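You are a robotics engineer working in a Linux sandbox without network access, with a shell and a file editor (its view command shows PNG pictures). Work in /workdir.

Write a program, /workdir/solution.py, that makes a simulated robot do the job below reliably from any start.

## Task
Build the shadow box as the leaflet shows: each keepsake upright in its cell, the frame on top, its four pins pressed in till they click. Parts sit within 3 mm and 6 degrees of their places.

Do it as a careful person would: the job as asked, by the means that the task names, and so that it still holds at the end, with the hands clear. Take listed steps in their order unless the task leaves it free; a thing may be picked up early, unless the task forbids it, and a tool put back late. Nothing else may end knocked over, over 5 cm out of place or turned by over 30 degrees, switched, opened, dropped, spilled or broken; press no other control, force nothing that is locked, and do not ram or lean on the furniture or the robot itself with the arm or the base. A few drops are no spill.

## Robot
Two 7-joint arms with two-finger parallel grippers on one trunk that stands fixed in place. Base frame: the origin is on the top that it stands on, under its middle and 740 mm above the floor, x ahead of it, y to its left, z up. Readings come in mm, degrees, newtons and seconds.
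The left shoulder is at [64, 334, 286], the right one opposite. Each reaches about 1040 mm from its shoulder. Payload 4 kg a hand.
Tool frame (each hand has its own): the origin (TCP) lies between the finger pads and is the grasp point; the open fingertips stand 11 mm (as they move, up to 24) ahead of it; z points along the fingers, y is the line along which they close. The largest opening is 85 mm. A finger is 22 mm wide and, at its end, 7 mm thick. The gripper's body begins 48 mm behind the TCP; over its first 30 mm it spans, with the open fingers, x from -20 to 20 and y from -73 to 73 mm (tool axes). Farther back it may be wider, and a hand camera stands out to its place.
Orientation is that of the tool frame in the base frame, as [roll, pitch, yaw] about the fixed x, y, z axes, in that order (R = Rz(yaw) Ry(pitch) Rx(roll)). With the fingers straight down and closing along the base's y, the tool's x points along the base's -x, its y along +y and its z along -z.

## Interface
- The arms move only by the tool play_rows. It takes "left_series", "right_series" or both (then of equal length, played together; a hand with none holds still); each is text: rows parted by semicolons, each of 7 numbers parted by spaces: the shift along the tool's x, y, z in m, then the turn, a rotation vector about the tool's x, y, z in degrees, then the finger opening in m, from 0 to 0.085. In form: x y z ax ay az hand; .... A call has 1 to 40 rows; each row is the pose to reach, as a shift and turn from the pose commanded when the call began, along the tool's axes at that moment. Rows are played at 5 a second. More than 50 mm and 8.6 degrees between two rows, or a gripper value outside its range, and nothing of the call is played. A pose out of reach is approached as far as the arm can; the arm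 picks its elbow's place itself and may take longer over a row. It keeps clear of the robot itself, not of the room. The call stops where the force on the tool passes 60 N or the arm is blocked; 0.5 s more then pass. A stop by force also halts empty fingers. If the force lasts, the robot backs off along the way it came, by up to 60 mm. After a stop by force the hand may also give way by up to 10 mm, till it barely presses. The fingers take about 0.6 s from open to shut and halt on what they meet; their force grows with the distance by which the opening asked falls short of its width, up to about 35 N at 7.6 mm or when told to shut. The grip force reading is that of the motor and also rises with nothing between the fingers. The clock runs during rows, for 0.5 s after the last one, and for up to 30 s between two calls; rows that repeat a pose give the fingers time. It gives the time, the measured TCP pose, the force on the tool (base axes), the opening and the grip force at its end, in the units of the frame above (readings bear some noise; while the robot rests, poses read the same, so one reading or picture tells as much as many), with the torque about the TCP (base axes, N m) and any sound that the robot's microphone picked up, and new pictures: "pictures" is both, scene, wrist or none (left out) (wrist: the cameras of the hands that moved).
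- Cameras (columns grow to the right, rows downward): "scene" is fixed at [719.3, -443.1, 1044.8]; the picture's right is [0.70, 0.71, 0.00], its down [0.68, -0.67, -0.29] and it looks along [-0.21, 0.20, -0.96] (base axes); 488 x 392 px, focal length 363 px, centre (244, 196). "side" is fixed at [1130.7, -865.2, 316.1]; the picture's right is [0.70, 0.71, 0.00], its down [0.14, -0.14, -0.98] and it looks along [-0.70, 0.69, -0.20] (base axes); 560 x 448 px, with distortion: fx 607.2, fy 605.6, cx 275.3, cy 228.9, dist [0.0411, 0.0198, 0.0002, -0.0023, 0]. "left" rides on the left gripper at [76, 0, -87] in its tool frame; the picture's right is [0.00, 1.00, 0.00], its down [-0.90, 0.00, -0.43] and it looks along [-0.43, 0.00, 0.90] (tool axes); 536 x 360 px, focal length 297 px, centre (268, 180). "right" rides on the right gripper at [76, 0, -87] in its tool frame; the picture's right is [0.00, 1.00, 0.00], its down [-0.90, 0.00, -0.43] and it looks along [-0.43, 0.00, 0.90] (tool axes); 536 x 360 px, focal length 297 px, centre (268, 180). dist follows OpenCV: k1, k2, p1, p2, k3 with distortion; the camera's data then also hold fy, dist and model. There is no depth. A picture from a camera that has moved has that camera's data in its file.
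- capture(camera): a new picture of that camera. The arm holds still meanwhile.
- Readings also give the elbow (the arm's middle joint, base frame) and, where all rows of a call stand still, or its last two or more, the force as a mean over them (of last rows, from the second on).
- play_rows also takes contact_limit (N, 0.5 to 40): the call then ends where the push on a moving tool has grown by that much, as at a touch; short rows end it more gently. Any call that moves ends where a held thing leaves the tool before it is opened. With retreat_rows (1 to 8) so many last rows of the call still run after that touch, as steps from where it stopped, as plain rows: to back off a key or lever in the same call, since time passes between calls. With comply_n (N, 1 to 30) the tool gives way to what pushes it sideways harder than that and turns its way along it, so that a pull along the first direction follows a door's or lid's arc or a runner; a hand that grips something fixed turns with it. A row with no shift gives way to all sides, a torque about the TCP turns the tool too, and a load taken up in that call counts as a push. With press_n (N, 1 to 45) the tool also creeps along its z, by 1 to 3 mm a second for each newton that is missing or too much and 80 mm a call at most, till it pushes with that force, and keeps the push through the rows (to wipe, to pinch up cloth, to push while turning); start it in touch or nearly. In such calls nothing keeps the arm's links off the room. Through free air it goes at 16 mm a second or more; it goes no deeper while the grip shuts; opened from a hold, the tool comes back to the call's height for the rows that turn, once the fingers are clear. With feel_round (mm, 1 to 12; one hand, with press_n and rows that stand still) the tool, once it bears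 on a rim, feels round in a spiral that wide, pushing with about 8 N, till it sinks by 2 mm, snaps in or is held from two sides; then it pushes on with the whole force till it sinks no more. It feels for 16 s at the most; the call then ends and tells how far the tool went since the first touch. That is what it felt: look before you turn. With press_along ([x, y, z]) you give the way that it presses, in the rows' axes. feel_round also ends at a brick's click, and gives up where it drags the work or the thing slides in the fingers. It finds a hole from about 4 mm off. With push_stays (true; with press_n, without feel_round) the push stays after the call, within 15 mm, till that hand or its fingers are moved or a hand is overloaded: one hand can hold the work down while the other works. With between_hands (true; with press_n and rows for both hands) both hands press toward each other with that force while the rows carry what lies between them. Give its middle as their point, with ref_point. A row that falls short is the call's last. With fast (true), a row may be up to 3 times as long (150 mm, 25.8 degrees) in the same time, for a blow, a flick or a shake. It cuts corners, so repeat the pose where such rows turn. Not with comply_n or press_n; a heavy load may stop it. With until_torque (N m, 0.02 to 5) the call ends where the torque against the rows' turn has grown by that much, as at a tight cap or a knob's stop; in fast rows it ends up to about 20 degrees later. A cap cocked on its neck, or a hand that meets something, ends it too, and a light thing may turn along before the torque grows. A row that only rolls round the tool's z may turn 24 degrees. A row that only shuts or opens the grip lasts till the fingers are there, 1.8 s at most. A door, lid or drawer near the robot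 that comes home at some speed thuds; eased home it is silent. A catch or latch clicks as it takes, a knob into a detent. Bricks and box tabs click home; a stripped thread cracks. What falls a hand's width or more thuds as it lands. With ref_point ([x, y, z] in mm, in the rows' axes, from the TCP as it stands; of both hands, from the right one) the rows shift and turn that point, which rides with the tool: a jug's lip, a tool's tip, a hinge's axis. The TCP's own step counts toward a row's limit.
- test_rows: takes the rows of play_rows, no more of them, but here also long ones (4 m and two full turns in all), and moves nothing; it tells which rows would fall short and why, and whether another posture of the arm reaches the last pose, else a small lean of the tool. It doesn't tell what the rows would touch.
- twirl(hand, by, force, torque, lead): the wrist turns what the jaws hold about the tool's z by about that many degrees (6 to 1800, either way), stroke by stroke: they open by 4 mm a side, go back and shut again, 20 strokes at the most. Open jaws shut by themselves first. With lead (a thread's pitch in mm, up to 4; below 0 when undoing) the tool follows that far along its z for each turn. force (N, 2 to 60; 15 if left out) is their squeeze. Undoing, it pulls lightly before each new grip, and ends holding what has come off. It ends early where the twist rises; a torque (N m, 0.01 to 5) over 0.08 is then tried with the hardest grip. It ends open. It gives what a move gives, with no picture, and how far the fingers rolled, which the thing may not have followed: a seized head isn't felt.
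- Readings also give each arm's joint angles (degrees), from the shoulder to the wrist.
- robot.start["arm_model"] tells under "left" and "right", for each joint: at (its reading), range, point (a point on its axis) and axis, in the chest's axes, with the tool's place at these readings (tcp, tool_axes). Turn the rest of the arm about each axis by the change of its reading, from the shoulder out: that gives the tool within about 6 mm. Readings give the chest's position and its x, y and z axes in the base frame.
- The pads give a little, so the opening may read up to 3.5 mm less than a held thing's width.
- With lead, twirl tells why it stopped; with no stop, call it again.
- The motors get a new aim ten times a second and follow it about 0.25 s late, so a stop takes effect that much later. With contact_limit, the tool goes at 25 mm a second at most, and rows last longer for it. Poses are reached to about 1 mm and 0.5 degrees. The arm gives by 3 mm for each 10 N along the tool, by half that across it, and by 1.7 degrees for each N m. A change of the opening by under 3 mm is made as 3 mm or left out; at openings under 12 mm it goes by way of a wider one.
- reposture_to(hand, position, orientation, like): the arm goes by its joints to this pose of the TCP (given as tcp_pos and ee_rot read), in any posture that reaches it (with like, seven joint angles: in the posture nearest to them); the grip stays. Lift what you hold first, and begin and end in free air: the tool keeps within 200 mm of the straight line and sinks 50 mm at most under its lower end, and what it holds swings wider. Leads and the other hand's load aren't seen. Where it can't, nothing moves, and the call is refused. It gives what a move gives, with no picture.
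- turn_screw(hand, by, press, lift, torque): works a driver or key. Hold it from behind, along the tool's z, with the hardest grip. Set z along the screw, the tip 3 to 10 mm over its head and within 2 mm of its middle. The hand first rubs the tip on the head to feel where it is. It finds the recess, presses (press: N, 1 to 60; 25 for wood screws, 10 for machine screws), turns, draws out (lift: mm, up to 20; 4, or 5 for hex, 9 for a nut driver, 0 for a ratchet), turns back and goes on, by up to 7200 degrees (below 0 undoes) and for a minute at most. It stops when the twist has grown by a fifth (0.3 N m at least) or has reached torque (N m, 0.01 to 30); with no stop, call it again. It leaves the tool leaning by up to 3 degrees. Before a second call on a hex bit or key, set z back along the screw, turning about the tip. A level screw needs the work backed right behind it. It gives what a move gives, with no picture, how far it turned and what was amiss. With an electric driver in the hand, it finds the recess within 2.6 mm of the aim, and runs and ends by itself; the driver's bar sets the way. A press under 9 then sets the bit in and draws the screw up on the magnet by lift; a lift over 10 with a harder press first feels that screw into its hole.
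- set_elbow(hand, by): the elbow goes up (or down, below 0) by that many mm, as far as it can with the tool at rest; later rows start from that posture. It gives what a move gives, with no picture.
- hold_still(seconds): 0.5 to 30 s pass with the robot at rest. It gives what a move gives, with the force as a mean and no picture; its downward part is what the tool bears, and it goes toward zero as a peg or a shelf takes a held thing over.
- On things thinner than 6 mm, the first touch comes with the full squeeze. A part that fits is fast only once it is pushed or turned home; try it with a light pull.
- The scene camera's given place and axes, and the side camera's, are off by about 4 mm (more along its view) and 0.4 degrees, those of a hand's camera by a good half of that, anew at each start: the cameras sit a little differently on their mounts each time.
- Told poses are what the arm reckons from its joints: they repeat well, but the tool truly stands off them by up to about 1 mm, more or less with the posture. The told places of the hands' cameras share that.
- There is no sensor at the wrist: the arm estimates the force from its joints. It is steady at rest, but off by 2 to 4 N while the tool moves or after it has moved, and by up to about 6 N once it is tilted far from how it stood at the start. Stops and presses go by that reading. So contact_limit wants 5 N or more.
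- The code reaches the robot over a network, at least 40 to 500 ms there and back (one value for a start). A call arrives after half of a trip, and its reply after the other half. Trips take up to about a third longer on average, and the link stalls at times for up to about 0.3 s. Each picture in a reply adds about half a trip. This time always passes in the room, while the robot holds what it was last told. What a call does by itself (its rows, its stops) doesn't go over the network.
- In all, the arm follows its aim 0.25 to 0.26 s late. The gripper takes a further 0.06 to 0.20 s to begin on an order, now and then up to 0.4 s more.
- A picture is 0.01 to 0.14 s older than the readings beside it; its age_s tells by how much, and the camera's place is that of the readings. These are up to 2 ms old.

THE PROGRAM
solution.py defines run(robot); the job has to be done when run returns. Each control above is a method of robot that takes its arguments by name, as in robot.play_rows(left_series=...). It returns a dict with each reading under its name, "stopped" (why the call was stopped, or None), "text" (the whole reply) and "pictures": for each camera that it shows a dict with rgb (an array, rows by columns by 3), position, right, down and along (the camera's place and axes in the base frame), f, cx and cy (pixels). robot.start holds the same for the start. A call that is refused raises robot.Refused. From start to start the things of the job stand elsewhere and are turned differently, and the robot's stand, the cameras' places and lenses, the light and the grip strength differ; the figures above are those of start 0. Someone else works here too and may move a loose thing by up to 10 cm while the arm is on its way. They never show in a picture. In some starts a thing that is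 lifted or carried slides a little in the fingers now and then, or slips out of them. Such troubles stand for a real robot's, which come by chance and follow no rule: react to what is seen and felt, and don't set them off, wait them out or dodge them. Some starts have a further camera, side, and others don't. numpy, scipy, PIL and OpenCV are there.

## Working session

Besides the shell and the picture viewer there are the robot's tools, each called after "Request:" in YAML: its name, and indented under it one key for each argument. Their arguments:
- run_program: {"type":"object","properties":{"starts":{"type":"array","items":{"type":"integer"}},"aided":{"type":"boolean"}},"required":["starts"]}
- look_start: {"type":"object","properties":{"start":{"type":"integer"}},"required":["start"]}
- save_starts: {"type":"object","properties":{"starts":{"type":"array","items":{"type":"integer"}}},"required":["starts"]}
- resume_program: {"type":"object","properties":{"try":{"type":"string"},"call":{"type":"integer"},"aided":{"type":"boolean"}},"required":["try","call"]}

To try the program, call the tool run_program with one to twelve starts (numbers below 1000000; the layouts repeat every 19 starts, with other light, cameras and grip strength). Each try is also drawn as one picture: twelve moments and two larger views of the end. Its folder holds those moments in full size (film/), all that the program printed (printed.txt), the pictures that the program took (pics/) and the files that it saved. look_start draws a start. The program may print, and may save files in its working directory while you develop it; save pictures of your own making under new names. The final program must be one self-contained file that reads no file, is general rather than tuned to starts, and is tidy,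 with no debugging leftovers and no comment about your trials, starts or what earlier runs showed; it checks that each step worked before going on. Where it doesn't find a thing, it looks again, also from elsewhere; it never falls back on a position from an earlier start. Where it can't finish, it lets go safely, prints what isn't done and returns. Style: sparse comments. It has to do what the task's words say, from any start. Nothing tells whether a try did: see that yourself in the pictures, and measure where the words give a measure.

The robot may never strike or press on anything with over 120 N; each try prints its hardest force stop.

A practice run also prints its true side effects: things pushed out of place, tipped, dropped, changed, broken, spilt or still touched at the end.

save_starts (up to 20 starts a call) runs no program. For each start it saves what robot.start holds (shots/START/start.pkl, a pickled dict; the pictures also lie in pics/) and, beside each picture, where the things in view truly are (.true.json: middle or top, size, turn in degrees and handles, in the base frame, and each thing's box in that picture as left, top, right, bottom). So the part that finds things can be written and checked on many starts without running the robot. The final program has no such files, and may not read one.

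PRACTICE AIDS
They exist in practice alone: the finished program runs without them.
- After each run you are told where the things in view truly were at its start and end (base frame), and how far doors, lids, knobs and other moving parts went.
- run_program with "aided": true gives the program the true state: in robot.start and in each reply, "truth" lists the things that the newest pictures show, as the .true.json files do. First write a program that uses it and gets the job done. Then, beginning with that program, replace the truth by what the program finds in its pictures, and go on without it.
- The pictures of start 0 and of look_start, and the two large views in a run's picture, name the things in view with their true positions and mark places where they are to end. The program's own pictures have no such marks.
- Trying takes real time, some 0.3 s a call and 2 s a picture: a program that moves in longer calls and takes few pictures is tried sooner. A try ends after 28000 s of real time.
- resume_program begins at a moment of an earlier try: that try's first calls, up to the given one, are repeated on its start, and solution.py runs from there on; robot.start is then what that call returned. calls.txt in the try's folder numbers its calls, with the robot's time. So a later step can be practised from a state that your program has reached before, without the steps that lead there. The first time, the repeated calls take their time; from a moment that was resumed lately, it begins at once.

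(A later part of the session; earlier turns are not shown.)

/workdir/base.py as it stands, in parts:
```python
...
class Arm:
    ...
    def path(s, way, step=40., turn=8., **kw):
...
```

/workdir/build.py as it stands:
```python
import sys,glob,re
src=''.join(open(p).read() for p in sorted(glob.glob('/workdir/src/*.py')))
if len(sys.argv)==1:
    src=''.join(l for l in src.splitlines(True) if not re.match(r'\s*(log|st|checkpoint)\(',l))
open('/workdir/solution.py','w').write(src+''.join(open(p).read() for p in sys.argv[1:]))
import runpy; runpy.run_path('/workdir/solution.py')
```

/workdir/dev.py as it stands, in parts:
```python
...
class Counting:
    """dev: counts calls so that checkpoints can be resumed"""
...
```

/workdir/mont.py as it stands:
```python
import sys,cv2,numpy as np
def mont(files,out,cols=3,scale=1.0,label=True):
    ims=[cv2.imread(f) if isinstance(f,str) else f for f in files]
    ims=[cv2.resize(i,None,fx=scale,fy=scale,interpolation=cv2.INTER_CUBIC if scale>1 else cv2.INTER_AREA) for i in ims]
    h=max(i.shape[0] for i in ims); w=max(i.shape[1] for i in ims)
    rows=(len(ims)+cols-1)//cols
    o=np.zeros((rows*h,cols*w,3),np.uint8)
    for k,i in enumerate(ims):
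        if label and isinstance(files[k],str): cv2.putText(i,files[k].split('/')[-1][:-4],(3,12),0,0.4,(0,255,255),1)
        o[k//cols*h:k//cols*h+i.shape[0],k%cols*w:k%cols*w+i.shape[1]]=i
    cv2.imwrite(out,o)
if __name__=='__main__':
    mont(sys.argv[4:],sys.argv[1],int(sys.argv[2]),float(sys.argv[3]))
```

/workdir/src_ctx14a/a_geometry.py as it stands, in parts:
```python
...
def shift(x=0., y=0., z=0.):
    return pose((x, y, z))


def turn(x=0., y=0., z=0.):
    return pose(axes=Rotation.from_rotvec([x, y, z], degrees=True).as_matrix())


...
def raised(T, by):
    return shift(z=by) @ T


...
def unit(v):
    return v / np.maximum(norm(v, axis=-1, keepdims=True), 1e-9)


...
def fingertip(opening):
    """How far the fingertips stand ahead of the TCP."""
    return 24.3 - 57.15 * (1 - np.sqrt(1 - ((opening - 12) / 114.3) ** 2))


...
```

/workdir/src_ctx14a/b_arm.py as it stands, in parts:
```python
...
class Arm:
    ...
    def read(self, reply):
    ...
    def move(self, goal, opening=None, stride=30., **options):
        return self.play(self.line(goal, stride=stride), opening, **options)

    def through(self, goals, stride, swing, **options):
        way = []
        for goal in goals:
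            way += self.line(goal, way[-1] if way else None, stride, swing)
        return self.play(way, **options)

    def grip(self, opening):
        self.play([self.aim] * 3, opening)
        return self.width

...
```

View /workdir/v/a.png

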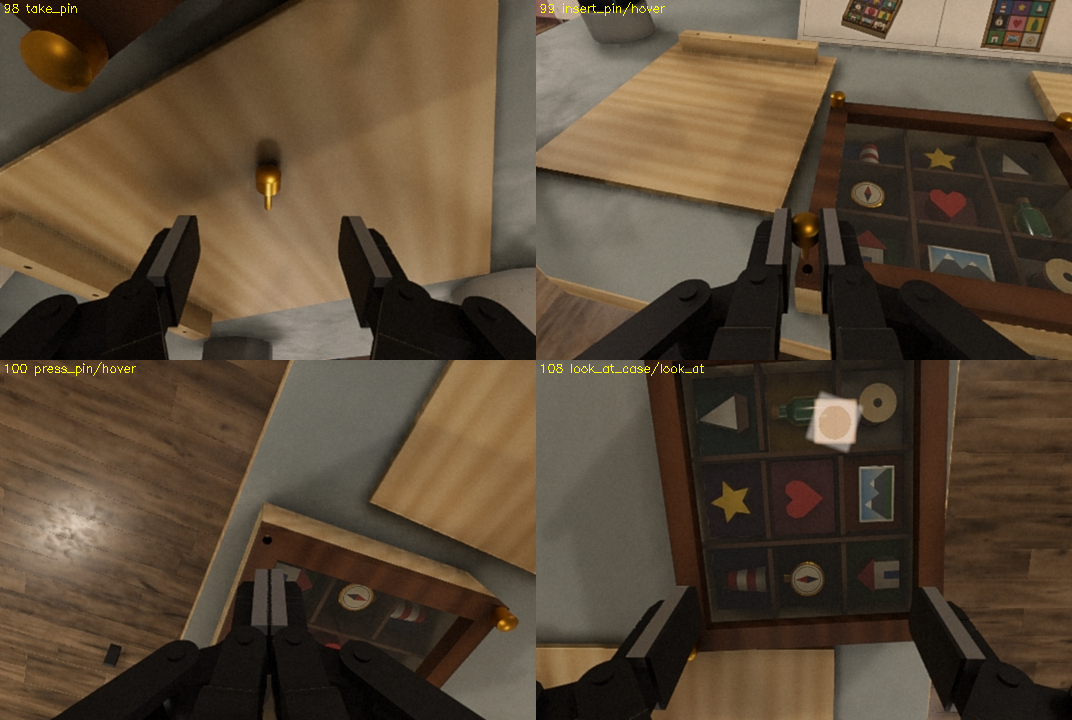

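```bash
cd /workdir && cat t44.py; python3 t44.py lighthouse 085 090 093 | cut -c1-200; python3 t44.py spool 085 090 093 | cut -c1-200
```

```text
import glob,re,sys
import numpy as np
name=sys.argv[1]
for d in sorted(sum((glob.glob(f'runs/{r}*') for r in sys.argv[2:]),[])):
    try: L=open(d+'/log.txt').read().split('\n')
    except: continue
    tr={}
    for l in open(d+'/trace.txt'):
        tr.setdefault(int(l.split()[0]),l)
    step='';seen=None;first=True
    for i,l in enumerate(L):
        if l.startswith('STEP'): step=l
        if 'see_tile' in l: c=int(l.split()[-1]); seen=[float(x) for x in re.findall(r'-?\d+\.?\d*',L[i+1])]
        if l.startswith('   gripped') and name in step and first:
            first=False
            rows=[tr[k] for k in range(c+1,c+9) if k in tr]
            ws=[float(re.search(r' w ([\d.]+)',r).group(1)) for r in rows]
            rot=eval(re.search(r'rot (\[.*?\])',rows[2]).group(1))
            at=[float(x) for x in re.search(r'at \[(.*?)\]',rows[2]).group(1).split()]
            bad=L[i+1].startswith('SETBACK')
            print(d[5:8],d.split('start')[1].ljust(3),rows[0].split()[2][0],'lean %3.0f roll %2.0f'%(rot[1],180-abs(rot[0])),'z %.1f'%at[2],'tile z %.1f tilt %.1f'%(seen[2],seen[4]),ws[1:7],'CRACK' if any('crack' in r for r in rows) else '','BAD' if bad else '')
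085 84  l lean  -0 roll  0 z 35.5 tile z 9.7 tilt 0.4 [31.3, 21.3, 18.4, 21.6, 18.4, 18.4]  
085 85  l lean   0 roll  0 z 34.9 tile z 9.3 tilt 0.3 [31.3, 21.2, 18.4, 21.6, 18.4, 18.4]  
085 86  r lean  10 roll  0 z 36.3 tile z 9.4 tilt 0.0 [31.2, 21.6, 18.7, 21.1, 18.5, 18.5]  
085 87  l lean -21 roll  0 z 37.3 tile z 9.6 tilt 1.0 [31.3, 21.2, 18.4, 21.2, 17.9, 22.8]  BAD
085 88  l lean  -0 roll  0 z 35.1 tile z 10.0 tilt 0.3 [31.3, 21.3, 18.4, 21.6, 18.4, 18.4]  
085 89  r lean  10 roll  0 z 36.3 tile z 9.8 tilt 0.4 [30.8, 20.7, 18.5, 21.3, 18.5, 18.5]  
085 90  l lean -19 roll  1 z 37.8 tile z 9.7 tilt 1.2 [31.1, 21.1, 18.5, 21.1, 18.5, 18.5]  
085 91  l lean  -0 roll  0 z 35.1 tile z 9.2 tilt 0.1 [31.2, 21.1, 18.4, 21.6, 18.4, 18.4]  
085 92  r lean  10 roll  0 z 36.3 tile z 9.6 tilt 0.2 [31.3, 21.2, 18.9, 21.6, 18.9, 18.9]  
085 94  r lean  10 roll  0 z 36.5 tile z 10.1 tilt 0.3 [30.8, 20.9, 18.3, 20.9, 18.8, 18.8]  
085 95  l lean  -0 roll  0 z 35.5 tile z 9.6 tilt 0.6 [30.8, 20.7, 18.8, 20.7, 18.5, 18.5]  
090 103 l lean  -0 roll  0 z 36.0 tile z 8.9 tilt 0.4 [31.2, 21.1, 18.9, 21.6, 18.9, 18.9]  
090 104 l lean  -0 roll  0 z 35.1 tile z 9.7 tilt 0.2 [31.2, 21.2, 18.4, 21.6, 18.4, 18.4]  
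090 106 l lean   0 roll  0 z 35.3 tile z 9.0 tilt 0.2 [31.1, 21.3, 18.8, 21.6, 18.8, 18.8]  
090 107 l lean  -0 roll  0 z 35.0 tile z 9.5 tilt 0.1 [31.2, 21.2, 18.4, 21.6, 18.4, 18.4]  
090 108 l lean  -0 roll  0 z 35.3 tile z 9.4 tilt 0.3 [31.2, 21.2, 18.4, 21.6, 18.4, 18.4]  
090 109 l lean -20 roll  0 z 36.9 tile z 8.3 tilt 1.7 [31.2, 21.1, 18.4, 21.1, 18.4, 18.4]  
090 110 l lean  -0 roll  0 z 34.9 tile z 9.5 tilt 0.1 [31.2, 21.3, 18.3, 20.7, 18.3, 18.3]  
090 111 r lean  10 roll  0 z 36.6 tile z 9.0 tilt 0.2 [30.7, 20.9, 18.3, 21.2, 18.3, 18.3]  
090 112 l lean   0 roll  0 z 34.8 tile z 10.1 tilt 0.4 [31.2, 21.3, 18.7, 21.6, 18.7, 18.7]  
090 113 r lean -10 roll  0 z 36.8 tile z 10.5 tilt 0.6 [30.7, 20.8, 18.9, 21.1, 18.4, 18.4]  
090 114 l lean  -0 roll  0 z 35.1 tile z 9.7 tilt 0.4 [31.2, 21.2, 18.4, 21.2, 18.4, 18.4]  
090 115 l lean -19 roll  1 z 37.3 tile z 9.3 tilt 1.6 [31.2, 21.6, 18.5, 21.6, 18.5, 18.5]  
093 116 l lean  10 roll  0 z 36.4 tile z 9.2 tilt 0.5 [31.4, 21.8, 18.2, 21.8, 17.6, 22.7]  BAD
093 117 l lean   0 roll  0 z 35.6 tile z 8.8 tilt 0.5 [31.3, 21.3, 18.4, 21.6, 18.9, 18.9]  
093 118 l lean   0 roll  0 z 35.4 tile z 9.5 tilt 0.2 [31.2, 21.2, 18.4, 21.6, 18.4, 18.4]  
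093 119 l lean  -1 roll  0 z 35.1 tile z 9.7 tilt 0.5 [31.2, 21.2, 18.8, 21.6, 18.8, 18.8]  
093 120 r lean  10 roll  0 z 36.5 tile z 9.3 tilt 0.4 [31.1, 21.6, 18.4, 21.6, 18.4, 18.4]  
093 121 r lean  10 roll  0 z 36.6 tile z 9.6 tilt 0.2 [30.8, 20.4, 18.4, 21.2, 18.0, 18.0]  
093 122 l lean   0 roll  0 z 36.0 tile z 8.8 tilt 0.3 [31.1, 21.2, 18.7, 21.6, 18.7, 18.7]  
093 123 l lean   0 roll  0 z 34.9 tile z 9.3 tilt 0.6 [31.3, 21.1, 18.3, 21.1, 18.3, 18.3]  
093 124 r lean -10 roll  0 z 36.8 tile z 10.2 tilt 0.3 [31.2, 21.1, 18.5, 21.1, 18.5, 18.5]  
093 125 l lean  20 roll  0 z 37.4 tile z 10.0 tilt 0.3 [31.2, 21.2, 18.4, 21.6, 18.4, 18.4]  
093 126 l lean   0 roll  0 z 35.2 tile z 9.6 tilt 0.4 [31.2, 21.1, 18.5, 21.1, 18.5, 18.5]  
093 127 l lean   0 roll  0 z 35.2 tile z 8.9 tilt 0.2 [31.2, 21.2, 18.4, 21.6, 18.4, 18.4]  
085 84  r lean  28 roll  0 z 37.2 tile z 10.4 tilt 2.3 [36.5, 26.5, 23.5, 26.5, 23.5, 23.5]  
085 85  r lean  27 roll  0 z 37.1 tile z 10.6 tilt 2.6 [36.4, 26.3, 24.1, 24.1, 26.6, 23.8]  
085 86  r lean -11 roll  0 z 36.5 tile z 10.3 tilt 0.9 [36.5, 26.4, 24.0, 26.9, 23.5, 23.5]  
085 87  l lean  -3 roll  0 z 35.5 tile z 10.6 tilt 2.9 [36.3, 26.5, 23.9, 26.9, 23.9, 23.7]  
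085 88  r lean  28 roll  0 z 37.1 tile z 10.4 tilt 2.5 [36.5, 26.5, 23.5, 26.5, 23.5, 23.5]  
085 89  r lean  28 roll  0 z 37.1 tile z 10.7 tilt 2.5 [36.1, 26.0, 23.5, 26.0, 23.5, 23.5]  
085 90  l lean -12 roll  6 z 34.0 tile z 9.6 tilt 13.0 [36.3, 26.3, 24.1, 26.6, 23.7, 23.7]  
085 91  r lean  28 roll  0 z 37.1 tile z 10.6 tilt 2.7 [36.5, 26.4, 23.7, 24.0, 26.9, 23.7]  
085 92  r lean -22 roll  0 z 36.9 tile z 10.1 tilt 2.7 [36.0, 26.0, 23.6, 26.4, 22.8, 22.8]  
085 94  l lean  -2 roll  1 z 35.1 tile z 9.9 tilt 2.4 [36.4, 26.5, 23.9, 26.7, 23.7, 23.7]  
085 95  l lean   8 roll  1 z 36.8 tile z 10.6 tilt 2.0 [36.1, 26.0, 23.5, 26.3, 23.5, 23.5]  
090 103 r lean  27 roll  0 z 37.1 tile z 10.8 tilt 2.6 [36.0, 25.9, 23.7, 26.4, 23.2, 23.2]  
090 104 r lean  28 roll  0 z 37.0 tile z 10.4 tilt 2.4 [36.4, 26.4, 23.2, 26.0, 23.6, 23.6]  
090 106 l lean  -3 roll  0 z 35.6 tile z 10.4 tilt 2.9 [36.4, 26.3, 24.1, 26.9, 23.5, 23.5]  
090 107 r lean  27 roll  0 z 37.4 tile z 10.5 tilt 2.7 [36.4, 26.4, 23.6, 26.8, 23.6, 23.6]  
090 108 r lean  27 roll  0 z 37.1 tile z 10.3 tilt 2.7 [36.4, 26.0, 24.0, 26.4, 23.6, 23.6]  
090 109 l lean  -6 roll 10 z 34.7 tile z 10.2 tilt 11.9 [36.5, 26.4, 23.7, 26.4, 22.7, 22.7]  
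090 110 r lean  27 roll  0 z 37.3 tile z 10.6 tilt 2.5 [36.3, 26.4, 24.0, 26.7, 23.7, 23.7]  
090 112 r lean -35 roll 10 z 33.4 tile z 7.3 tilt 9.2 [35.9, 26.0, 23.9, 26.8, 23.7, 23.7]  BAD
090 113 l lean  -2 roll  0 z 35.0 tile z 10.0 tilt 1.6 [36.5, 26.4, 24.0, 26.9, 23.7, 23.7]  
090 114 l lean   8 roll  1 z 36.6 tile z 10.2 tilt 2.1 [36.0, 26.0, 24.0, 26.4, 23.6, 23.6]  
090 115 l lean   2 roll  0 z 31.9 tile z 6.9 tilt 11.5 [36.0, 25.9, 24.0, 26.4, 23.5, 23.5]  
093 117 r lean  32 roll  0 z 36.9 tile z 10.8 tilt 2.5 [36.5, 26.5, 23.5, 25.9, 23.5, 23.5]  
093 118 r lean  28 roll  0 z 37.0 tile z 10.5 tilt 2.3 [36.4, 26.4, 23.6, 23.6, 26.8, 23.2]  
093 119 l lean  -8 roll  9 z 34.8 tile z 9.6 tilt 11.9 [36.4, 26.4, 24.0, 26.8, 23.6, 23.6]  
093 120 r lean  17 roll  0 z 37.1 tile z 10.2 tilt 2.7 [36.0, 26.5, 23.9, 26.8, 23.6, 23.6]  
093 121 r lean  17 roll  0 z 37.0 tile z 10.2 tilt 2.9 [36.0, 26.0, 24.0, 26.4, 23.6, 23.6]  
093 122 r lean  28 roll  0 z 37.2 tile z 10.7 tilt 2.5 [36.0, 25.9, 23.6, 26.5, 23.6, 23.6]  
093 123 r lean  28 roll  0 z 37.0 tile z 10.8 tilt 2.4 [36.0, 26.0, 23.6, 23.6, 26.4, 22.3] CRACK BAD
093 124 r lean -10 roll  0 z 36.6 tile z 7.7 tilt 1.0 [36.1, 26.0, 23.5, 26.4, 23.1, 23.1]  
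093 125 l lean  -3 roll  0 z 35.8 tile z 10.7 tilt 2.8 [35.6, 26.8, 23.6, 26.4, 23.6, 23.6]  
093 126 r lean  28 roll  0 z 37.1 tile z 11.1 tilt 2.4 [36.0, 25.9, 24.0, 26.4, 23.5, 23.5]  
093 127 r lean  27 roll  0 z 36.9 tile z 10.3 tilt 2.4 [36.4, 26.4, 23.6, 26.4, 23.6, 23.6]  
```

```bash
cd /workdir && grep -n "see_tile\|STEP the" runs/093_start116/log.txt | head -8; grep -n "see_tile\|STEP the spool" runs/093_start123/log.txt | tail -12; cat t9.py; cat lib.py | head -60
```

```text
100:STEP the lighthouse 292.70
103:    #30 see_tile l call 154
108:STEP the lighthouse 326.90
117:    #33 see_tile l call 177
122:STEP the lighthouse 377.90
131:    #36 see_tile l call 199
135:STEP the lighthouse 415.50
147:    #40 see_tile l call 218
259:STEP the spool 679.60
274:    #66 see_tile l call 387
279:STEP the spool 723.10
291:    #70 see_tile l call 413
296:STEP the spool 774.50
312:    #75 see_tile l call 442
316:STEP the spool 831.60
341:    #85 see_tile l call 497
346:STEP the spool 955.30
368:    #94 see_tile r call 548
373:STEP the spool 1067.10
398:    #104 see_tile r call 597
from lib import *
import sys
ims=[]
for a in sys.argv[2:]:
    r,k,c=a.split(':'); v=load(r)[int(k)]; c=[int(x) for x in c.split(',')]
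    ims.append(show(v,s=c[4] if len(c)>4 else 2,crop=c[:4]))
mont(ims,'v/a.png',int(sys.argv[1]))
import glob,pickle,types
for _p in sorted(glob.glob('/workdir/src/*.py'))+['/workdir/dev.py']: exec(compile(open(_p).read(),_p,'exec'))
from mont import mont
def load(run):
    out=[];arms={}
    f=open(sorted(glob.glob(f'/workdir/runs/{run.rstrip("/")}*'),key=len)[0]+'/views.pkl','rb')
    while True:
        try: d=pickle.load(f)
        except EOFError: break
        if d["side"]: out.append(mkview(d))
    return out
def mkview(d):
    T=d['told']; h,w=d['rgb'].shape[:2]
    a=d['side'] and types.SimpleNamespace(side=d['side'],mount=d['mount'],correction=d['corr'],width=d['width'],gain=d.get('gain',np.ones(3,np.float32)),load=[])
    v=View(dict(rgb=d['rgb'],f=d['f'],cx=w/2,cy=h/2,position=T[:3,3],right=T[:3,0],down=T[:3,1],along=T[:3,2]),a); v.name=d['name']; v.d=d
    return v
def show(v,fits=(),s=2,mask=False,crop=None):
    im=cv2.resize(v.rgb.clip(0,255).astype(np.uint8)[...,::-1].copy(),None,fx=s,fy=s,interpolation=cv2.INTER_CUBIC).copy()
    if mask:
        m=cv2.resize(v.free,None,fx=s,fy=s,interpolation=0); cv2.drawContours(im,cv2.findContours(m,cv2.RETR_LIST,1)[0],-1,(255,0,255),1)
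    for f in fits:
        for m in f.marks:
            if m.view is v and len(m.points):
                e=m.errors(f.pose)[0]
                for p,ee,ss in zip(v.project(apply(f.pose,m.points)),e,m.strength):
                    cv2.circle(im,tuple(int(x) for x in (p+.5)*s),1,(0,255,0) if abs(ee)<.8 and ss>.5 else (0,0,255),-1)
    if crop is not None: im=im[int(crop[1]*s):int(crop[3]*s),int(crop[0]*s):int(crop[2]*s)].copy()
    cv2.putText(im,str(getattr(v,'name','')),(3,12),0,0.4,(0,255,255),1)
    return im
import json
def truth(i):
    seen={}
    for f in glob.glob(f'/workdir/shots/{i%19}/pics/*.true.json'):
        for t in json.load(open(f))['things']: seen[t['name']]=t
    return seen
```

```bash
cd /workdir && grep -n "STEP the spool" -A18 runs/093_start123/log.txt | head -24 | cut -c1-200; rm -f v/a.png; python3 t9.py 3 093_start116:30:208,130,328,250,4 093_start116:33:208,130,328,250,4 093_start120:30:208,130,328,250,4 093_start123:62:208,130,328,250,4 093_start123:66:208,130,328,250,4 093_start123:70:208,130,328,250,4
```

```text
233:STEP the spool 625.60
234-  located [ 135.7 -216.7    8.3  173.     0.7] 0.88
235-  plan right 2.90 2.25 24
236-    #57 see_tile r call 339
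237-  seen [ 137.2 -217.3   10.8  173.2    2.4] 0.92
238-   gripped at [ 137.7 -213.1   37.2] err [-0.3 -0.  -0.3  0.2  0.1  0.1] F [3.2 0.2 1.4] w 22.30  
239-SETBACK the spool it was not gripped 
240-   recover at [ 137.7 -213.1   37.2] err [-0.3 -0.  -0.3  0.2  0.1  0.1] F [3.2 0.2 1.4] w 22.30  
241:STEP the spool 646.90
242-  located None 0
243-    #58 look_at_case/look_at r call 350
244-  case moved [ 0.53  0.2   0.27 -0.08] 0.98 176.00 [0.06 0.05 0.03]
245-    #59 inspect/look_at r call 352
246-  case moved [0.06 0.45 0.25 0.1 ] 1.00 77.00 [0.19 0.11 0.04]
247-  rests [-0.    4.03 12.43 34.    0.   -0.  ] 0.00
248-  located [ 665.3 -229.6    9.    91.6    0.4] 0.26
249-    #60 locate/scan r call 356
250-board [ 248.7 -175.2    7.9    0.     0. ] 0.94 133.00
251-  located [ 134.3 -216.5    8.6  172.8    0.8] 0.69
252-  plan right 5.93 2.25 24
253-  elbow right [ 44.9  38.2 -36.4 135.2  30.9  49.6 -26.4]
254-    #61 see_tile r call 361
255-  seen [ 137.2 -224.4    3.9  173.     0.6] 0.88
256-   gripped at [ 138.4 -210.9   37.2] err [-0.1 -0.1 -1.   0.2 -0.2  0.1] F [2.2 0.7 0.4] w 22.00  
```

View /workdir/v/a.png

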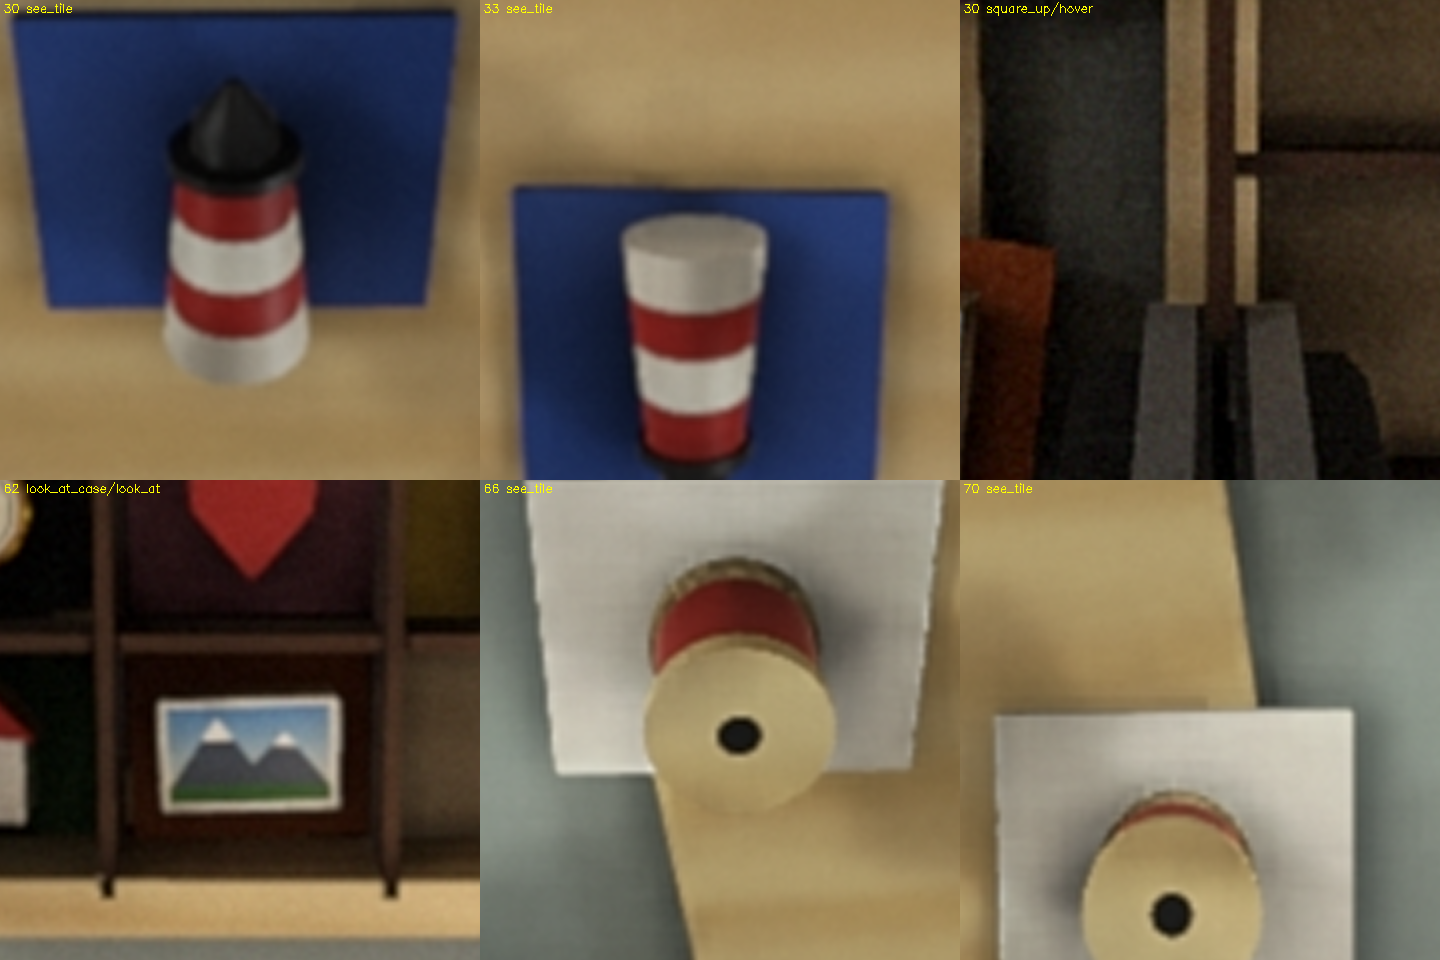

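```bash
cd /workdir && cat > exp.py <<'EOF'

def bare_arm(robot, side, opening):
    arm = Arm.__new__(Arm); arm.robot, arm.side = robot, side; arm.read(robot.r.start); arm.aim = arm.at; arm.opening = opening
    return arm
def variant(name):
    import os
    p = f'/workdir/v/count_{name}'
    k = int(open(p).read()) if os.path.exists(p) else 0
    open(p, 'w').write(str(k + 1))
    return k
def ladder(arm, wide, asks):
    out = []
    for a in asks:
        for o in (wide, a):
            try: arm.grip(o)
            except Setback: out.append('LEFT')
        out.append(f"{a}:{arm.width}/{arm.reply[arm.side + '_grip_force']}{'*' if 'crack' in arm.reply['text'] else ''}")
        if arm.width < a + 0.7 and a < asks[0]: break
    print(*out)
def lighthouse(robot):
    arm = bare_arm(robot, 'left', 31)
    V = [(0, 0, 0), (-3, 0, 0), (3, 0, 0), (0, 0, -10), (0, 4, 0), (-6, 0, 0), (6, 0, 0), (0, 0, 10)]
    dx, dz, a = V[variant('lh') % len(V)]
    tip = shift(z=fingertip(19))
    x = unit(arm.aim[:3, 0] * [1, 1, 0])
    print('variant', dx, dz, a, 'x', x, 'at', arm.at[:3, 3], arm.reply['left_ee_rot'])
    arm.move(raised(arm.aim, 3), stride=2)
    arm.move(shift(*(x * dx)) @ arm.aim @ tip @ turn(y=a) @ inv(tip), stride=2, swing=3) if 0 else arm.through([shift(*(x * dx)) @ arm.aim @ tip @ turn(y=a) @ inv(tip)], 2, 3)
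    arm.move(raised(arm.aim, dz - 3), stride=1.5)
    print([ (t['name'], t.get('middle') or t.get('top'), t.get('turn'), t.get('size')) for t in robot.capture(camera='left').get('truth', []) if 'light' in t['name']], arm.force)
    ladder(arm, 21.2, (18, 17.4, 16.5, 15.5, 14.5, 13, 11))
def pin(robot):
    arm = bare_arm(robot, 'right', 4)
    def snap(n):
        r = robot.capture(camera='right')
        cv2.imwrite(f'p_{n}.png', r['pictures']['right']['rgb'][..., ::-1])
        print(n, arm.at[:3, 3], arm.force, arm.width, [(t['name'], t.get('middle') or t.get('top'), t.get('turn'), t.get('size')) for t in r.get('truth', []) if 'pin' in t['name']])
    snap(0)
    for k in range(1, 5):
        arm.move(raised(arm.aim, -1.8), stride=1.5); snap(k)
    arm.grip(22); snap(5)
    arm.move(raised(arm.aim, 25), stride=6); snap(6)
    robot.hold_still(seconds=2); snap(7)
def run(robot):
    t = robot.start['time']; print('time', t)
    if t > 1300: pin(Counting(robot, 678))
    else: lighthouse(Counting(robot, 156))
EOF
rm -f v/count_*; python3 build.py dev.py exp.py
```

```text
(no output)
```

Request:
resume_program:
  try: "093_start116"
  call: 156
  aided: true

```text
start 116: the program ran to its end; ended at 327 s after 8 calls; force stops 0; side effects: sb lighthouse is still touched; picture: runs/095_start116/film.png
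truly, at the start (base frame, mm): keepsake case middle [515.0, -172.0, 18.0], turned -82.0 degrees; lighthouse tile middle [248.0, -205.0, 19.0], turned -3.0 degrees; star tile middle [333.0, -128.0, 17.0], turned 0.0 degrees; boat tile middle [163.0, -282.0, 18.0], turned 3.0 degrees; compass tile middle [116.0, -83.0, 15.0], turned 39.0 degrees; heart tile middle [329.0, -305.0, 18.0], turned -169.0 degrees; bottle tile middle [181.0, 17.0, 10.0], turned -6.0 degrees; house tile middle [247.0, -320.0, 18.0], turned 38.0 degrees; photo tile middle [333.0, -205.0, 17.0], turned -3.0 degrees; spool tile middle [163.0, -205.0, 20.0], turned 0.0 degrees; long divider middle [758.0, -328.0, 17.0], turned 2.0 degrees; short divider middle [755.0, -262.0, 17.0], turned 2.0 degrees; long divider middle [756.0, -295.0, 17.0], turned 2.0 degrees; short divider middle [754.0, -229.0, 17.0], turned 2.0 degrees; glazed frame middle [749.0, -118.0, 20.0], turned 2.0 degrees; corner pin middle [112.0, -220.0, 6.0], turned -160.0 degrees
truly, at the end (base frame, mm): 
time 316.2
variant 0 0 0 x [ 0.05  1.   -0.  ] at [ 247.8 -210.6   36.1] [179.7, 9.5, 87.0]
[] [-1.   1.   1.8]
18:18.9/7.3 LEFT 17.4:17.9/3.4
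```

Request:
resume_program:
  try: "093_start116"
  call: 156

```text
start 116: the program ran to its end; ended at 328 s after 8 calls; force stops 0; side effects: sb lighthouse is still touched; picture: runs/096_start116/film.png
truly, at the start (base frame, mm): keepsake case middle [515.0, -172.0, 18.0], turned -82.0 degrees; lighthouse tile middle [248.0, -205.0, 19.0], turned -3.0 degrees; star tile middle [333.0, -128.0, 17.0], turned 0.0 degrees; boat tile middle [163.0, -282.0, 18.0], turned 3.0 degrees; compass tile middle [116.0, -83.0, 15.0], turned 39.0 degrees; heart tile middle [329.0, -305.0, 18.0], turned -169.0 degrees; bottle tile middle [181.0, 17.0, 10.0], turned -6.0 degrees; house tile middle [247.0, -320.0, 18.0], turned 38.0 degrees; photo tile middle [333.0, -205.0, 17.0], turned -3.0 degrees; spool tile middle [163.0, -205.0, 20.0], turned 0.0 degrees; long divider middle [758.0, -328.0, 17.0], turned 2.0 degrees; short divider middle [755.0, -262.0, 17.0], turned 2.0 degrees; long divider middle [756.0, -295.0, 17.0], turned 2.0 degrees; short divider middle [754.0, -229.0, 17.0], turned 2.0 degrees; glazed frame middle [749.0, -118.0, 20.0], turned 2.0 degrees; corner pin middle [112.0, -220.0, 6.0], turned -160.0 degrees
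truly, at the end (base frame, mm): 
time 316.2
variant -3 0 0 x [ 0.05  1.   -0.  ] at [ 247.8 -210.6   36.1] [179.7, 9.5, 87.0]
[] [-1.9  0.3  1.6]
18:18.9/7.5 LEFT 17.4:17.9/1.2
```

Request:
resume_program:
  try: "093_start116"
  call: 156

```text
start 116: the program ran to its end; ended at 328 s after 8 calls; force stops 0; side effects: sb lighthouse is still touched; picture: runs/097_start116/film.png
truly, at the start (base frame, mm): keepsake case middle [515.0, -172.0, 18.0], turned -82.0 degrees; lighthouse tile middle [248.0, -205.0, 19.0], turned -3.0 degrees; star tile middle [333.0, -128.0, 17.0], turned 0.0 degrees; boat tile middle [163.0, -282.0, 18.0], turned 3.0 degrees; compass tile middle [116.0, -83.0, 15.0], turned 39.0 degrees; heart tile middle [329.0, -305.0, 18.0], turned -169.0 degrees; bottle tile middle [181.0, 17.0, 10.0], turned -6.0 degrees; house tile middle [247.0, -320.0, 18.0], turned 38.0 degrees; photo tile middle [333.0, -205.0, 17.0], turned -3.0 degrees; spool tile middle [163.0, -205.0, 20.0], turned 0.0 degrees; long divider middle [758.0, -328.0, 17.0], turned 2.0 degrees; short divider middle [755.0, -262.0, 17.0], turned 2.0 degrees; long divider middle [756.0, -295.0, 17.0], turned 2.0 degrees; short divider middle [754.0, -229.0, 17.0], turned 2.0 degrees; glazed frame middle [749.0, -118.0, 20.0], turned 2.0 degrees; corner pin middle [112.0, -220.0, 6.0], turned -160.0 degrees
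truly, at the end (base frame, mm): 
time 316.2
variant 3 0 0 x [ 0.05  1.   -0.  ] at [ 247.8 -210.6   36.1] [179.7, 9.5, 87.0]
[] [-1.6 -0.3  2.4]
18:17.9/5.5 LEFT 17.4:17.6/2.5
```

Request:
resume_program:
  try: "093_start116"
  call: 156

```text
start 116: the program ran to its end; ended at 344 s after 18 calls; force stops 0; side effects: sb lighthouse broken; sb lighthouse is still touched; picture: runs/098_start116/film.png
truly, at the start (base frame, mm): keepsake case middle [515.0, -172.0, 18.0], turned -82.0 degrees; lighthouse tile middle [248.0, -205.0, 19.0], turned -3.0 degrees; star tile middle [333.0, -128.0, 17.0], turned 0.0 degrees; boat tile middle [163.0, -282.0, 18.0], turned 3.0 degrees; compass tile middle [116.0, -83.0, 15.0], turned 39.0 degrees; heart tile middle [329.0, -305.0, 18.0], turned -169.0 degrees; bottle tile middle [181.0, 17.0, 10.0], turned -6.0 degrees; house tile middle [247.0, -320.0, 18.0], turned 38.0 degrees; photo tile middle [333.0, -205.0, 17.0], turned -3.0 degrees; spool tile middle [163.0, -205.0, 20.0], turned 0.0 degrees; long divider middle [758.0, -328.0, 17.0], turned 2.0 degrees; short divider middle [755.0, -262.0, 17.0], turned 2.0 degrees; long divider middle [756.0, -295.0, 17.0], turned 2.0 degrees; short divider middle [754.0, -229.0, 17.0], turned 2.0 degrees; glazed frame middle [749.0, -118.0, 20.0], turned 2.0 degrees; corner pin middle [112.0, -220.0, 6.0], turned -160.0 degrees
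truly, at the end (base frame, mm): 
time 316.2
variant 0 0 -10 x [ 0.05  1.   -0.  ] at [ 247.8 -210.6   36.1] [179.7, 9.5, 87.0]
[] [-2.6  0.9  3.4]
18:18.2/7.4 17.4:18.9/4.5 16.5:18.2/9.2 15.5:18.2/13.8 14.5:18.2/17.6 13:17.9/19.3 11:16.6/33.5*
```

Request:
resume_program:
  try: "093_start116"
  call: 156

```text
start 116: the program ran to its end; ended at 326 s after 8 calls; force stops 0; side effects: sb lighthouse is still touched; picture: runs/099_start116/film.png
truly, at the start (base frame, mm): keepsake case middle [515.0, -172.0, 18.0], turned -82.0 degrees; lighthouse tile middle [248.0, -205.0, 19.0], turned -3.0 degrees; star tile middle [333.0, -128.0, 17.0], turned 0.0 degrees; boat tile middle [163.0, -282.0, 18.0], turned 3.0 degrees; compass tile middle [116.0, -83.0, 15.0], turned 39.0 degrees; heart tile middle [329.0, -305.0, 18.0], turned -169.0 degrees; bottle tile middle [181.0, 17.0, 10.0], turned -6.0 degrees; house tile middle [247.0, -320.0, 18.0], turned 38.0 degrees; photo tile middle [333.0, -205.0, 17.0], turned -3.0 degrees; spool tile middle [163.0, -205.0, 20.0], turned 0.0 degrees; long divider middle [758.0, -328.0, 17.0], turned 2.0 degrees; short divider middle [755.0, -262.0, 17.0], turned 2.0 degrees; long divider middle [756.0, -295.0, 17.0], turned 2.0 degrees; short divider middle [754.0, -229.0, 17.0], turned 2.0 degrees; glazed frame middle [749.0, -118.0, 20.0], turned 2.0 degrees; corner pin middle [112.0, -220.0, 6.0], turned -160.0 degrees
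truly, at the end (base frame, mm): 
time 316.2
variant 0 4 0 x [ 0.05  1.   -0.  ] at [ 247.8 -210.6   36.1] [179.7, 9.5, 87.0]
[] [-1.   0.4  0.4]
18:18.9/1.1 LEFT 17.4:17.9/0.4
```

```bash
cd /workdir && for r in 095 097 098 099; do echo $r; cut -c1-12,30-400 runs/${r}_start116/trace.txt | sed 's/rot .* F / F /' | cut -c1-330 | head -12; done; sed -n '/^15[5-9] /p;/^16[0-2] /p' runs/093_start116/trace.txt | sed 's/rot .* F / F /' | cut -c1-300
```

```text
095
156 316.2 le0.6   36.1]  F [-1.  -0.3  3.3] w 31.4 []
157 317.4 le0.4   38.2]  F [-0.7  0.2  0.5] w 31.4 []
158 318.4 le0.4   38.1]  F [-0.6  0.4  0.5] w 31.4 []
159 319.6 le0.3   36.2]  F [-1.   1.   1.8] w 31.4 []
161 321.6 le0.7   36.7]  F [-2.5 -0.5  2.7] w 21.1 []
162 323.3 le0.8   37. ]  F [-2.2  0.8  3.6] w 18.9 []
163 324.6 le0.1   36.4]  F [-2.1 -0.2  3. ] w 21.8 []
164 327.2 le9.9   36.7]  F [-2.1 -0.8  1.7] w 17.9 ['stopped in row 3 (left hand): the held thing left the tool; the commanded pose is now the measured one']
097
156 316.2 le0.6   36.1]  F [-1.  -0.3  3.3] w 31.4 []
157 317.4 le0.4   38.2]  F [-0.7  0.2  0.5] w 31.4 []
158 318.6 le6.9   38.7]  F [-1.7  0.1  0.7] w 31.4 []
159 319.8 le7.1   36. ]  F [-1.6 -0.3  2.4] w 31.4 []
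161 321.9 le7.3   36.6]  F [-2.9  0.8  4. ] w 21.8 []
162 323.5 le7.1   37.1]  F [-2.1  0.5  3.2] w 17.9 []
163 324.9 le7.    36.4]  F [-1.9  0.6  2.6] w 21.1 []
164 327.6 le7.3   36.7]  F [-2.4  1.4  2.2] w 17.6 ['stopped in row 3 (left hand): the held thing left the tool; the commanded pose is now the measured one']
098
156 316.2 le0.6   36.1]  F [-1.  -0.3  3.3] w 31.4 []
157 317.4 le0.4   38.2]  F [-0.5  0.4  0.6] w 31.4 []
158 319.0 le6.3   37.9]  F [-2.2  0.  -0.8] w 31.4 []
159 320.4 le6.3   36.9]  F [-2.6  0.9  3.4] w 31.4 []
161 322.4 le7.1   37.5]  F [-3.6  1.   4.4] w 21.8 []
162 323.9 le6.3   37.7]  F [-2.8  0.9  6. ] w 18.2 []
163 325.7 le6.    37.6]  F [-2.2  0.2  0.5] w 21.1 []
164 327.2 le6.1   37.7]  F [-2.1  0.1  0.5] w 18.9 []
165 328.5 le6.1   37.7]  F [-2.1  0.2  0.2] w 21.1 []
166 330.5 le6.1   37.7]  F [-2.   0.2  0.2] w 18.2 []
167 331.9 le6.1   37.7]  F [-1.9  0.1  0. ] w 20.8 []
168 333.7 le6.1   37.7]  F [-2.   0.1  0.2] w 18.2 []
099
156 316.2 le0.6   36.1]  F [-1.  -0.3  3.3] w 31.4 []
157 317.4 le0.4   38.2]  F [-0.7  0.2  0.5] w 31.4 []
158 318.4 le0.4   38.1]  F [-0.6  0.4  0.5] w 31.4 []
159 319.4 le0.1   39.5]  F [-1.   0.4  0.4] w 31.4 []
161 321.4 le0.1   39.6]  F [-0.8  0.4  0.5] w 21.1 []
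162 322.8 le0.1   39.5]  F [-0.7  0.4  0.3] w 18.9 []
163 324.1 le0.1   39.5]  F [-0.8  0.4  0.3] w 21.8 []
164 326.1 le0.1   39.5]  F [-0.9  0.3  0.3] w 17.9 ['stopped in row 3 (left hand): the held thing left the tool; the commanded pose is now the measured one']
155 314.2 left at [ 247.7 -210.3   57.2]  F [-0.7  0.7  0.2] w 31.4 []
156 316.2 left at [ 247.8 -210.4   36.3]  F [-1.  -0.3  3.3] w 31.4 []
157 317.8 left at [ 246.  -210.8   36.4]  F [-1.2 -1.   4. ] w 21.8 []
158 319.4 left at [ 246.2 -210.6   36.9]  F [-1.1 -0.4  3.4] w 18.2 []
159 320.8 left at [ 246.9 -210.2   36.6]  F [-0.6 -0.8  4.1] w 21.8 []
160 322.9 left at [ 247.2 -210.5   36.8]  F [-1.4 -0.7  3.4] w 17.6 []
161 324.5 left at [ 247.2 -210.1   36.5]  F [-1.2  0.1  4.3] w 22.7 []
162 326.9 left at [ 247.6 -209.9   80.2]  F [-2.2  0.9  1.4] w 22.7 []
```

```bash
cd /workdir && python3 - <<'EOF'
s=open('exp.py').read()
a=s.index('def lighthouse'); b=s.index('def pin(')
s=s[:a]+'''def lighthouse(robot):
    arm = bare_arm(robot, 'left', 31)
    G = [(0, 0), (-3, 0), (3, 0), (0, 3), (-5, 2), (6, 2), (1.5, 1), (-1.5, 5)]
    V = [[(dx, dz, -9.5) for dx, dz in G], [(dx, dz + 1, -19.5) for dx, dz in G], [(dx, dz + 2, 10) for dx, dz in G], [(dx, dz, -5) for dx, dz in G], [(dx, dz + 2, -30) for dx, dz in G]]
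    tip = shift(z=fingertip(19)); base = arm.aim
    x = unit(arm.aim[:3, 0] * [1, 1, 0])
    for dx, dz, a in V[variant('lh') % len(V)]:
        T = shift(*(x * dx)) @ raised(base, dz) @ tip @ turn(y=a) @ inv(tip)
        arm.grip(27)
        arm.through([raised(arm.aim, 2), raised(T, 2), T], 3, 5)
        out = []
        for o in (21.2, 18, 21.2, 17.4, 21.2, 16.5):
            try: arm.grip(o)
            except Setback: out.append('LEFT')
            if o < 20: out.append(f"{arm.width}/{arm.reply['left_grip_force']}{'*' if 'crack' in arm.reply['text'] else ''}")
            if o < 20 and arm.width < 18: break
        print(dx, dz, round(9.5 + a), 'Fz', arm.force[2], *out)
        if arm.width < 18: break
'''+s[b:]
open('exp.py','w').write(s)
EOF
rm -f v/count_*; python3 build.py dev.py exp.py
```

```text
(no output)
```

Request:
resume_program:
  try: "093_start116"
  call: 156

```text
start 116: the program ran to its end; ended at 337 s after 12 calls; force stops 0; side effects: sb lighthouse is still touched; picture: runs/100_start116/film.png
truly, at the start (base frame, mm): keepsake case middle [515.0, -172.0, 18.0], turned -82.0 degrees; lighthouse tile middle [248.0, -205.0, 19.0], turned -3.0 degrees; star tile middle [333.0, -128.0, 17.0], turned 0.0 degrees; boat tile middle [163.0, -282.0, 18.0], turned 3.0 degrees; compass tile middle [116.0, -83.0, 15.0], turned 39.0 degrees; heart tile middle [329.0, -305.0, 18.0], turned -169.0 degrees; bottle tile middle [181.0, 17.0, 10.0], turned -6.0 degrees; house tile middle [247.0, -320.0, 18.0], turned 38.0 degrees; photo tile middle [333.0, -205.0, 17.0], turned -3.0 degrees; spool tile middle [163.0, -205.0, 20.0], turned 0.0 degrees; long divider middle [758.0, -328.0, 17.0], turned 2.0 degrees; short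 divider middle [755.0, -262.0, 17.0], turned 2.0 degrees; long divider middle [756.0, -295.0, 17.0], turned 2.0 degrees; short divider middle [754.0, -229.0, 17.0], turned 2.0 degrees; glazed frame middle [749.0, -118.0, 20.0], turned 2.0 degrees; corner pin middle [112.0, -220.0, 6.0], turned -160.0 degrees
truly, at the end (base frame, mm): 
time 316.2
0 0 0 Fz 0.2 18.2/3.1 18.2/3.1 18.2/6.2
-3 0 0 Fz 0.5 LEFT 17.9/2.1
```

Request:
resume_program:
  try: "093_start116"
  call: 156

```text
start 116: the program ran to its end; ended at 323 s after 4 calls; force stops 0; side effects: sb lighthouse is still touched; picture: runs/101_start116/film.png
truly, at the start (base frame, mm): keepsake case middle [515.0, -172.0, 18.0], turned -82.0 degrees; lighthouse tile middle [248.0, -205.0, 19.0], turned -3.0 degrees; star tile middle [333.0, -128.0, 17.0], turned 0.0 degrees; boat tile middle [163.0, -282.0, 18.0], turned 3.0 degrees; compass tile middle [116.0, -83.0, 15.0], turned 39.0 degrees; heart tile middle [329.0, -305.0, 18.0], turned -169.0 degrees; bottle tile middle [181.0, 17.0, 10.0], turned -6.0 degrees; house tile middle [247.0, -320.0, 18.0], turned 38.0 degrees; photo tile middle [333.0, -205.0, 17.0], turned -3.0 degrees; spool tile middle [163.0, -205.0, 20.0], turned 0.0 degrees; long divider middle [758.0, -328.0, 17.0], turned 2.0 degrees; short divider middle [755.0, -262.0, 17.0], turned 2.0 degrees; long divider middle [756.0, -295.0, 17.0], turned 2.0 degrees; short divider middle [754.0, -229.0, 17.0], turned 2.0 degrees; glazed frame middle [749.0, -118.0, 20.0], turned 2.0 degrees; corner pin middle [112.0, -220.0, 6.0], turned -160.0 degrees
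truly, at the end (base frame, mm): 
time 316.2
0 1 -10 Fz 4.1 17.6/1.6
```

Request:
resume_program:
  try: "093_start116"
  call: 156

```text
start 116: the program ran to its end; ended at 326 s after 6 calls; force stops 0; side effects: sb lighthouse is still touched; picture: runs/102_start116/film.png
truly, at the start (base frame, mm): keepsake case middle [515.0, -172.0, 18.0], turned -82.0 degrees; lighthouse tile middle [248.0, -205.0, 19.0], turned -3.0 degrees; star tile middle [333.0, -128.0, 17.0], turned 0.0 degrees; boat tile middle [163.0, -282.0, 18.0], turned 3.0 degrees; compass tile middle [116.0, -83.0, 15.0], turned 39.0 degrees; heart tile middle [329.0, -305.0, 18.0], turned -169.0 degrees; bottle tile middle [181.0, 17.0, 10.0], turned -6.0 degrees; house tile middle [247.0, -320.0, 18.0], turned 38.0 degrees; photo tile middle [333.0, -205.0, 17.0], turned -3.0 degrees; spool tile middle [163.0, -205.0, 20.0], turned 0.0 degrees; long divider middle [758.0, -328.0, 17.0], turned 2.0 degrees; short divider middle [755.0, -262.0, 17.0], turned 2.0 degrees; long divider middle [756.0, -295.0, 17.0], turned 2.0 degrees; short divider middle [754.0, -229.0, 17.0], turned 2.0 degrees; glazed frame middle [749.0, -118.0, 20.0], turned 2.0 degrees; corner pin middle [112.0, -220.0, 6.0], turned -160.0 degrees
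truly, at the end (base frame, mm): 
time 316.2
0 2 20 Fz 0.1 18.9/0.5 LEFT 17.9/1.3
```

```bash
cd /workdir && sed -n '/^34[0-9] /p' runs/093_start123/trace.txt | sed 's/rot .* F / F /' | cut -c1-300; echo; grep -l crack runs/*/trace.txt | while read f; do echo $f; grep -B3 -m1 crack $f | sed 's/ at .* F \[.*\] w / w /' | cut -c1-150; done | tail -120
```

```text
340 635.3 right at [ 137.6 -213.    59.5]  F [ 2.4  1.7 -0.3] w 36.0 []
341 637.1 right at [ 137.7 -213.2   37. ]  F [2.1 1.1 1.4] w 36.0 []
342 638.5 right at [ 137.7 -213.1   37. ]  F [2.2 1.  1.3] w 26.0 []
343 640.0 right at [ 137.7 -213.1   37.3]  F [3.3 0.1 0.8] w 23.6 ['heard: crack', 'stopped in row 3 (right hand): the held thing left the tool; the commanded pose is now the measured one']
344 640.8 right at [ 137.7 -213.1   37.3]  F [3.2 0.2 0.9] w 23.6 []
345 641.9 right at [ 137.7 -213.1   37.2]  F [3.3 0.2 0.8] w 26.4 []
346 643.3 right at [ 137.7 -213.1   37.2]  F [3.2 0.2 1.4] w 22.3 []
347 644.7 right at [ 137.7 -213.1   37.2]  F [3.2 0.2 1.3] w 27.6 []
348 646.9 right at [ 137.6 -212.4   79.8]  F [ 1.4  0.4 -1.9] w 27.6 []
349 649.7 right at [ 498.8 -215.3  161.9]  F [ 0.5 -1.1 -1.4] w 85.2 []

runs/034_start6/trace.txt
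304 571.4 right w 70.0 []
306 572.6 right w 36.0 []
307 574.2 right w 36.0 []
308 576.4 right w 21.1 ['heard: crack']
runs/040_start6/trace.txt
302 574.2 right w 36.0 []
303 575.5 right w 33.3 []
304 576.5 right w 33.3 []
305 578.1 right w 21.8 ['heard: crack']
runs/042_start24/trace.txt
37 66.7 right w 29.9 []
38 68.2 right w 22.9 []
39 69.8 right w 30.4 []
40 71.8 right w 21.2 ['heard: crack']
runs/042_start25/trace.txt
31 56.5 right w 30.0 []
32 58.6 right w 22.8 []
33 60.0 right w 30.4 []
34 61.9 right w 21.6 ['heard: crack', 'stopped in row 3 (right hand): the held thing left the tool; the commanded pose is now the measured one']
runs/042_start8/trace.txt
37 64.7 right w 29.6 []
38 66.3 right w 21.8 []
39 67.8 right w 30.0 []
40 69.7 right w 21.5 ['heard: crack']
runs/043_start4/trace.txt
161 355.2 right w 70.8 []
163 357.1 right w 40.7 []
164 359.1 right w 40.7 []
165 361.2 right w 26.0 ['heard: crack']
runs/046_start4/trace.txt
159 329.5 left w 17.2 []
160 332.8 left w 17.2 []
162 334.6 left w 17.2 []
163 341.3 left w 17.2 ['heard: crack']
runs/048_start60/trace.txt
360 725.4 right w 70.0 ['right hand out of reach, approached as far as the arm can: row 1']
362 726.9 right w 36.0 []
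363 728.7 right w 36.0 []
364 731.4 right w 21.8 ['heard: crack', 'stopped in row 3 (right hand): the held thing left the tool; the commanded pose is now the measured one']
runs/065_start81/trace.txt
163 305.6 left w 31.2 []
164 308.2 left w 31.2 []
165 309.6 left w 21.1 []
166 311.3 left w 17.2 ['heard: crack', 'stopped in row 3 (left hand): the held thing left the tool; the commanded pose is now the measured one']
runs/065_start82/trace.txt
188 337.7 right w 31.3 []
189 339.5 right w 31.3 []
190 341.0 right w 21.2 []
191 342.9 right w 17.7 ['heard: crack', 'stopped in row 3 (right hand): the held thing left the tool; the commanded pose is now the measured one']
runs/093_start123/trace.txt
340 635.3 right w 36.0 []
341 637.1 right w 36.0 []
342 638.5 right w 26.0 []
343 640.0 right w 23.6 ['heard: crack', 'stopped in row 3 (right hand): the held thing left the tool; the commanded pose is now the measured one']
runs/098_start116/trace.txt
171 338.3 left w 21.8 []
172 340.6 left w 17.9 []
173 342.0 left w 21.1 []
174 343.8 left w 16.6 ['heard: crack']
```

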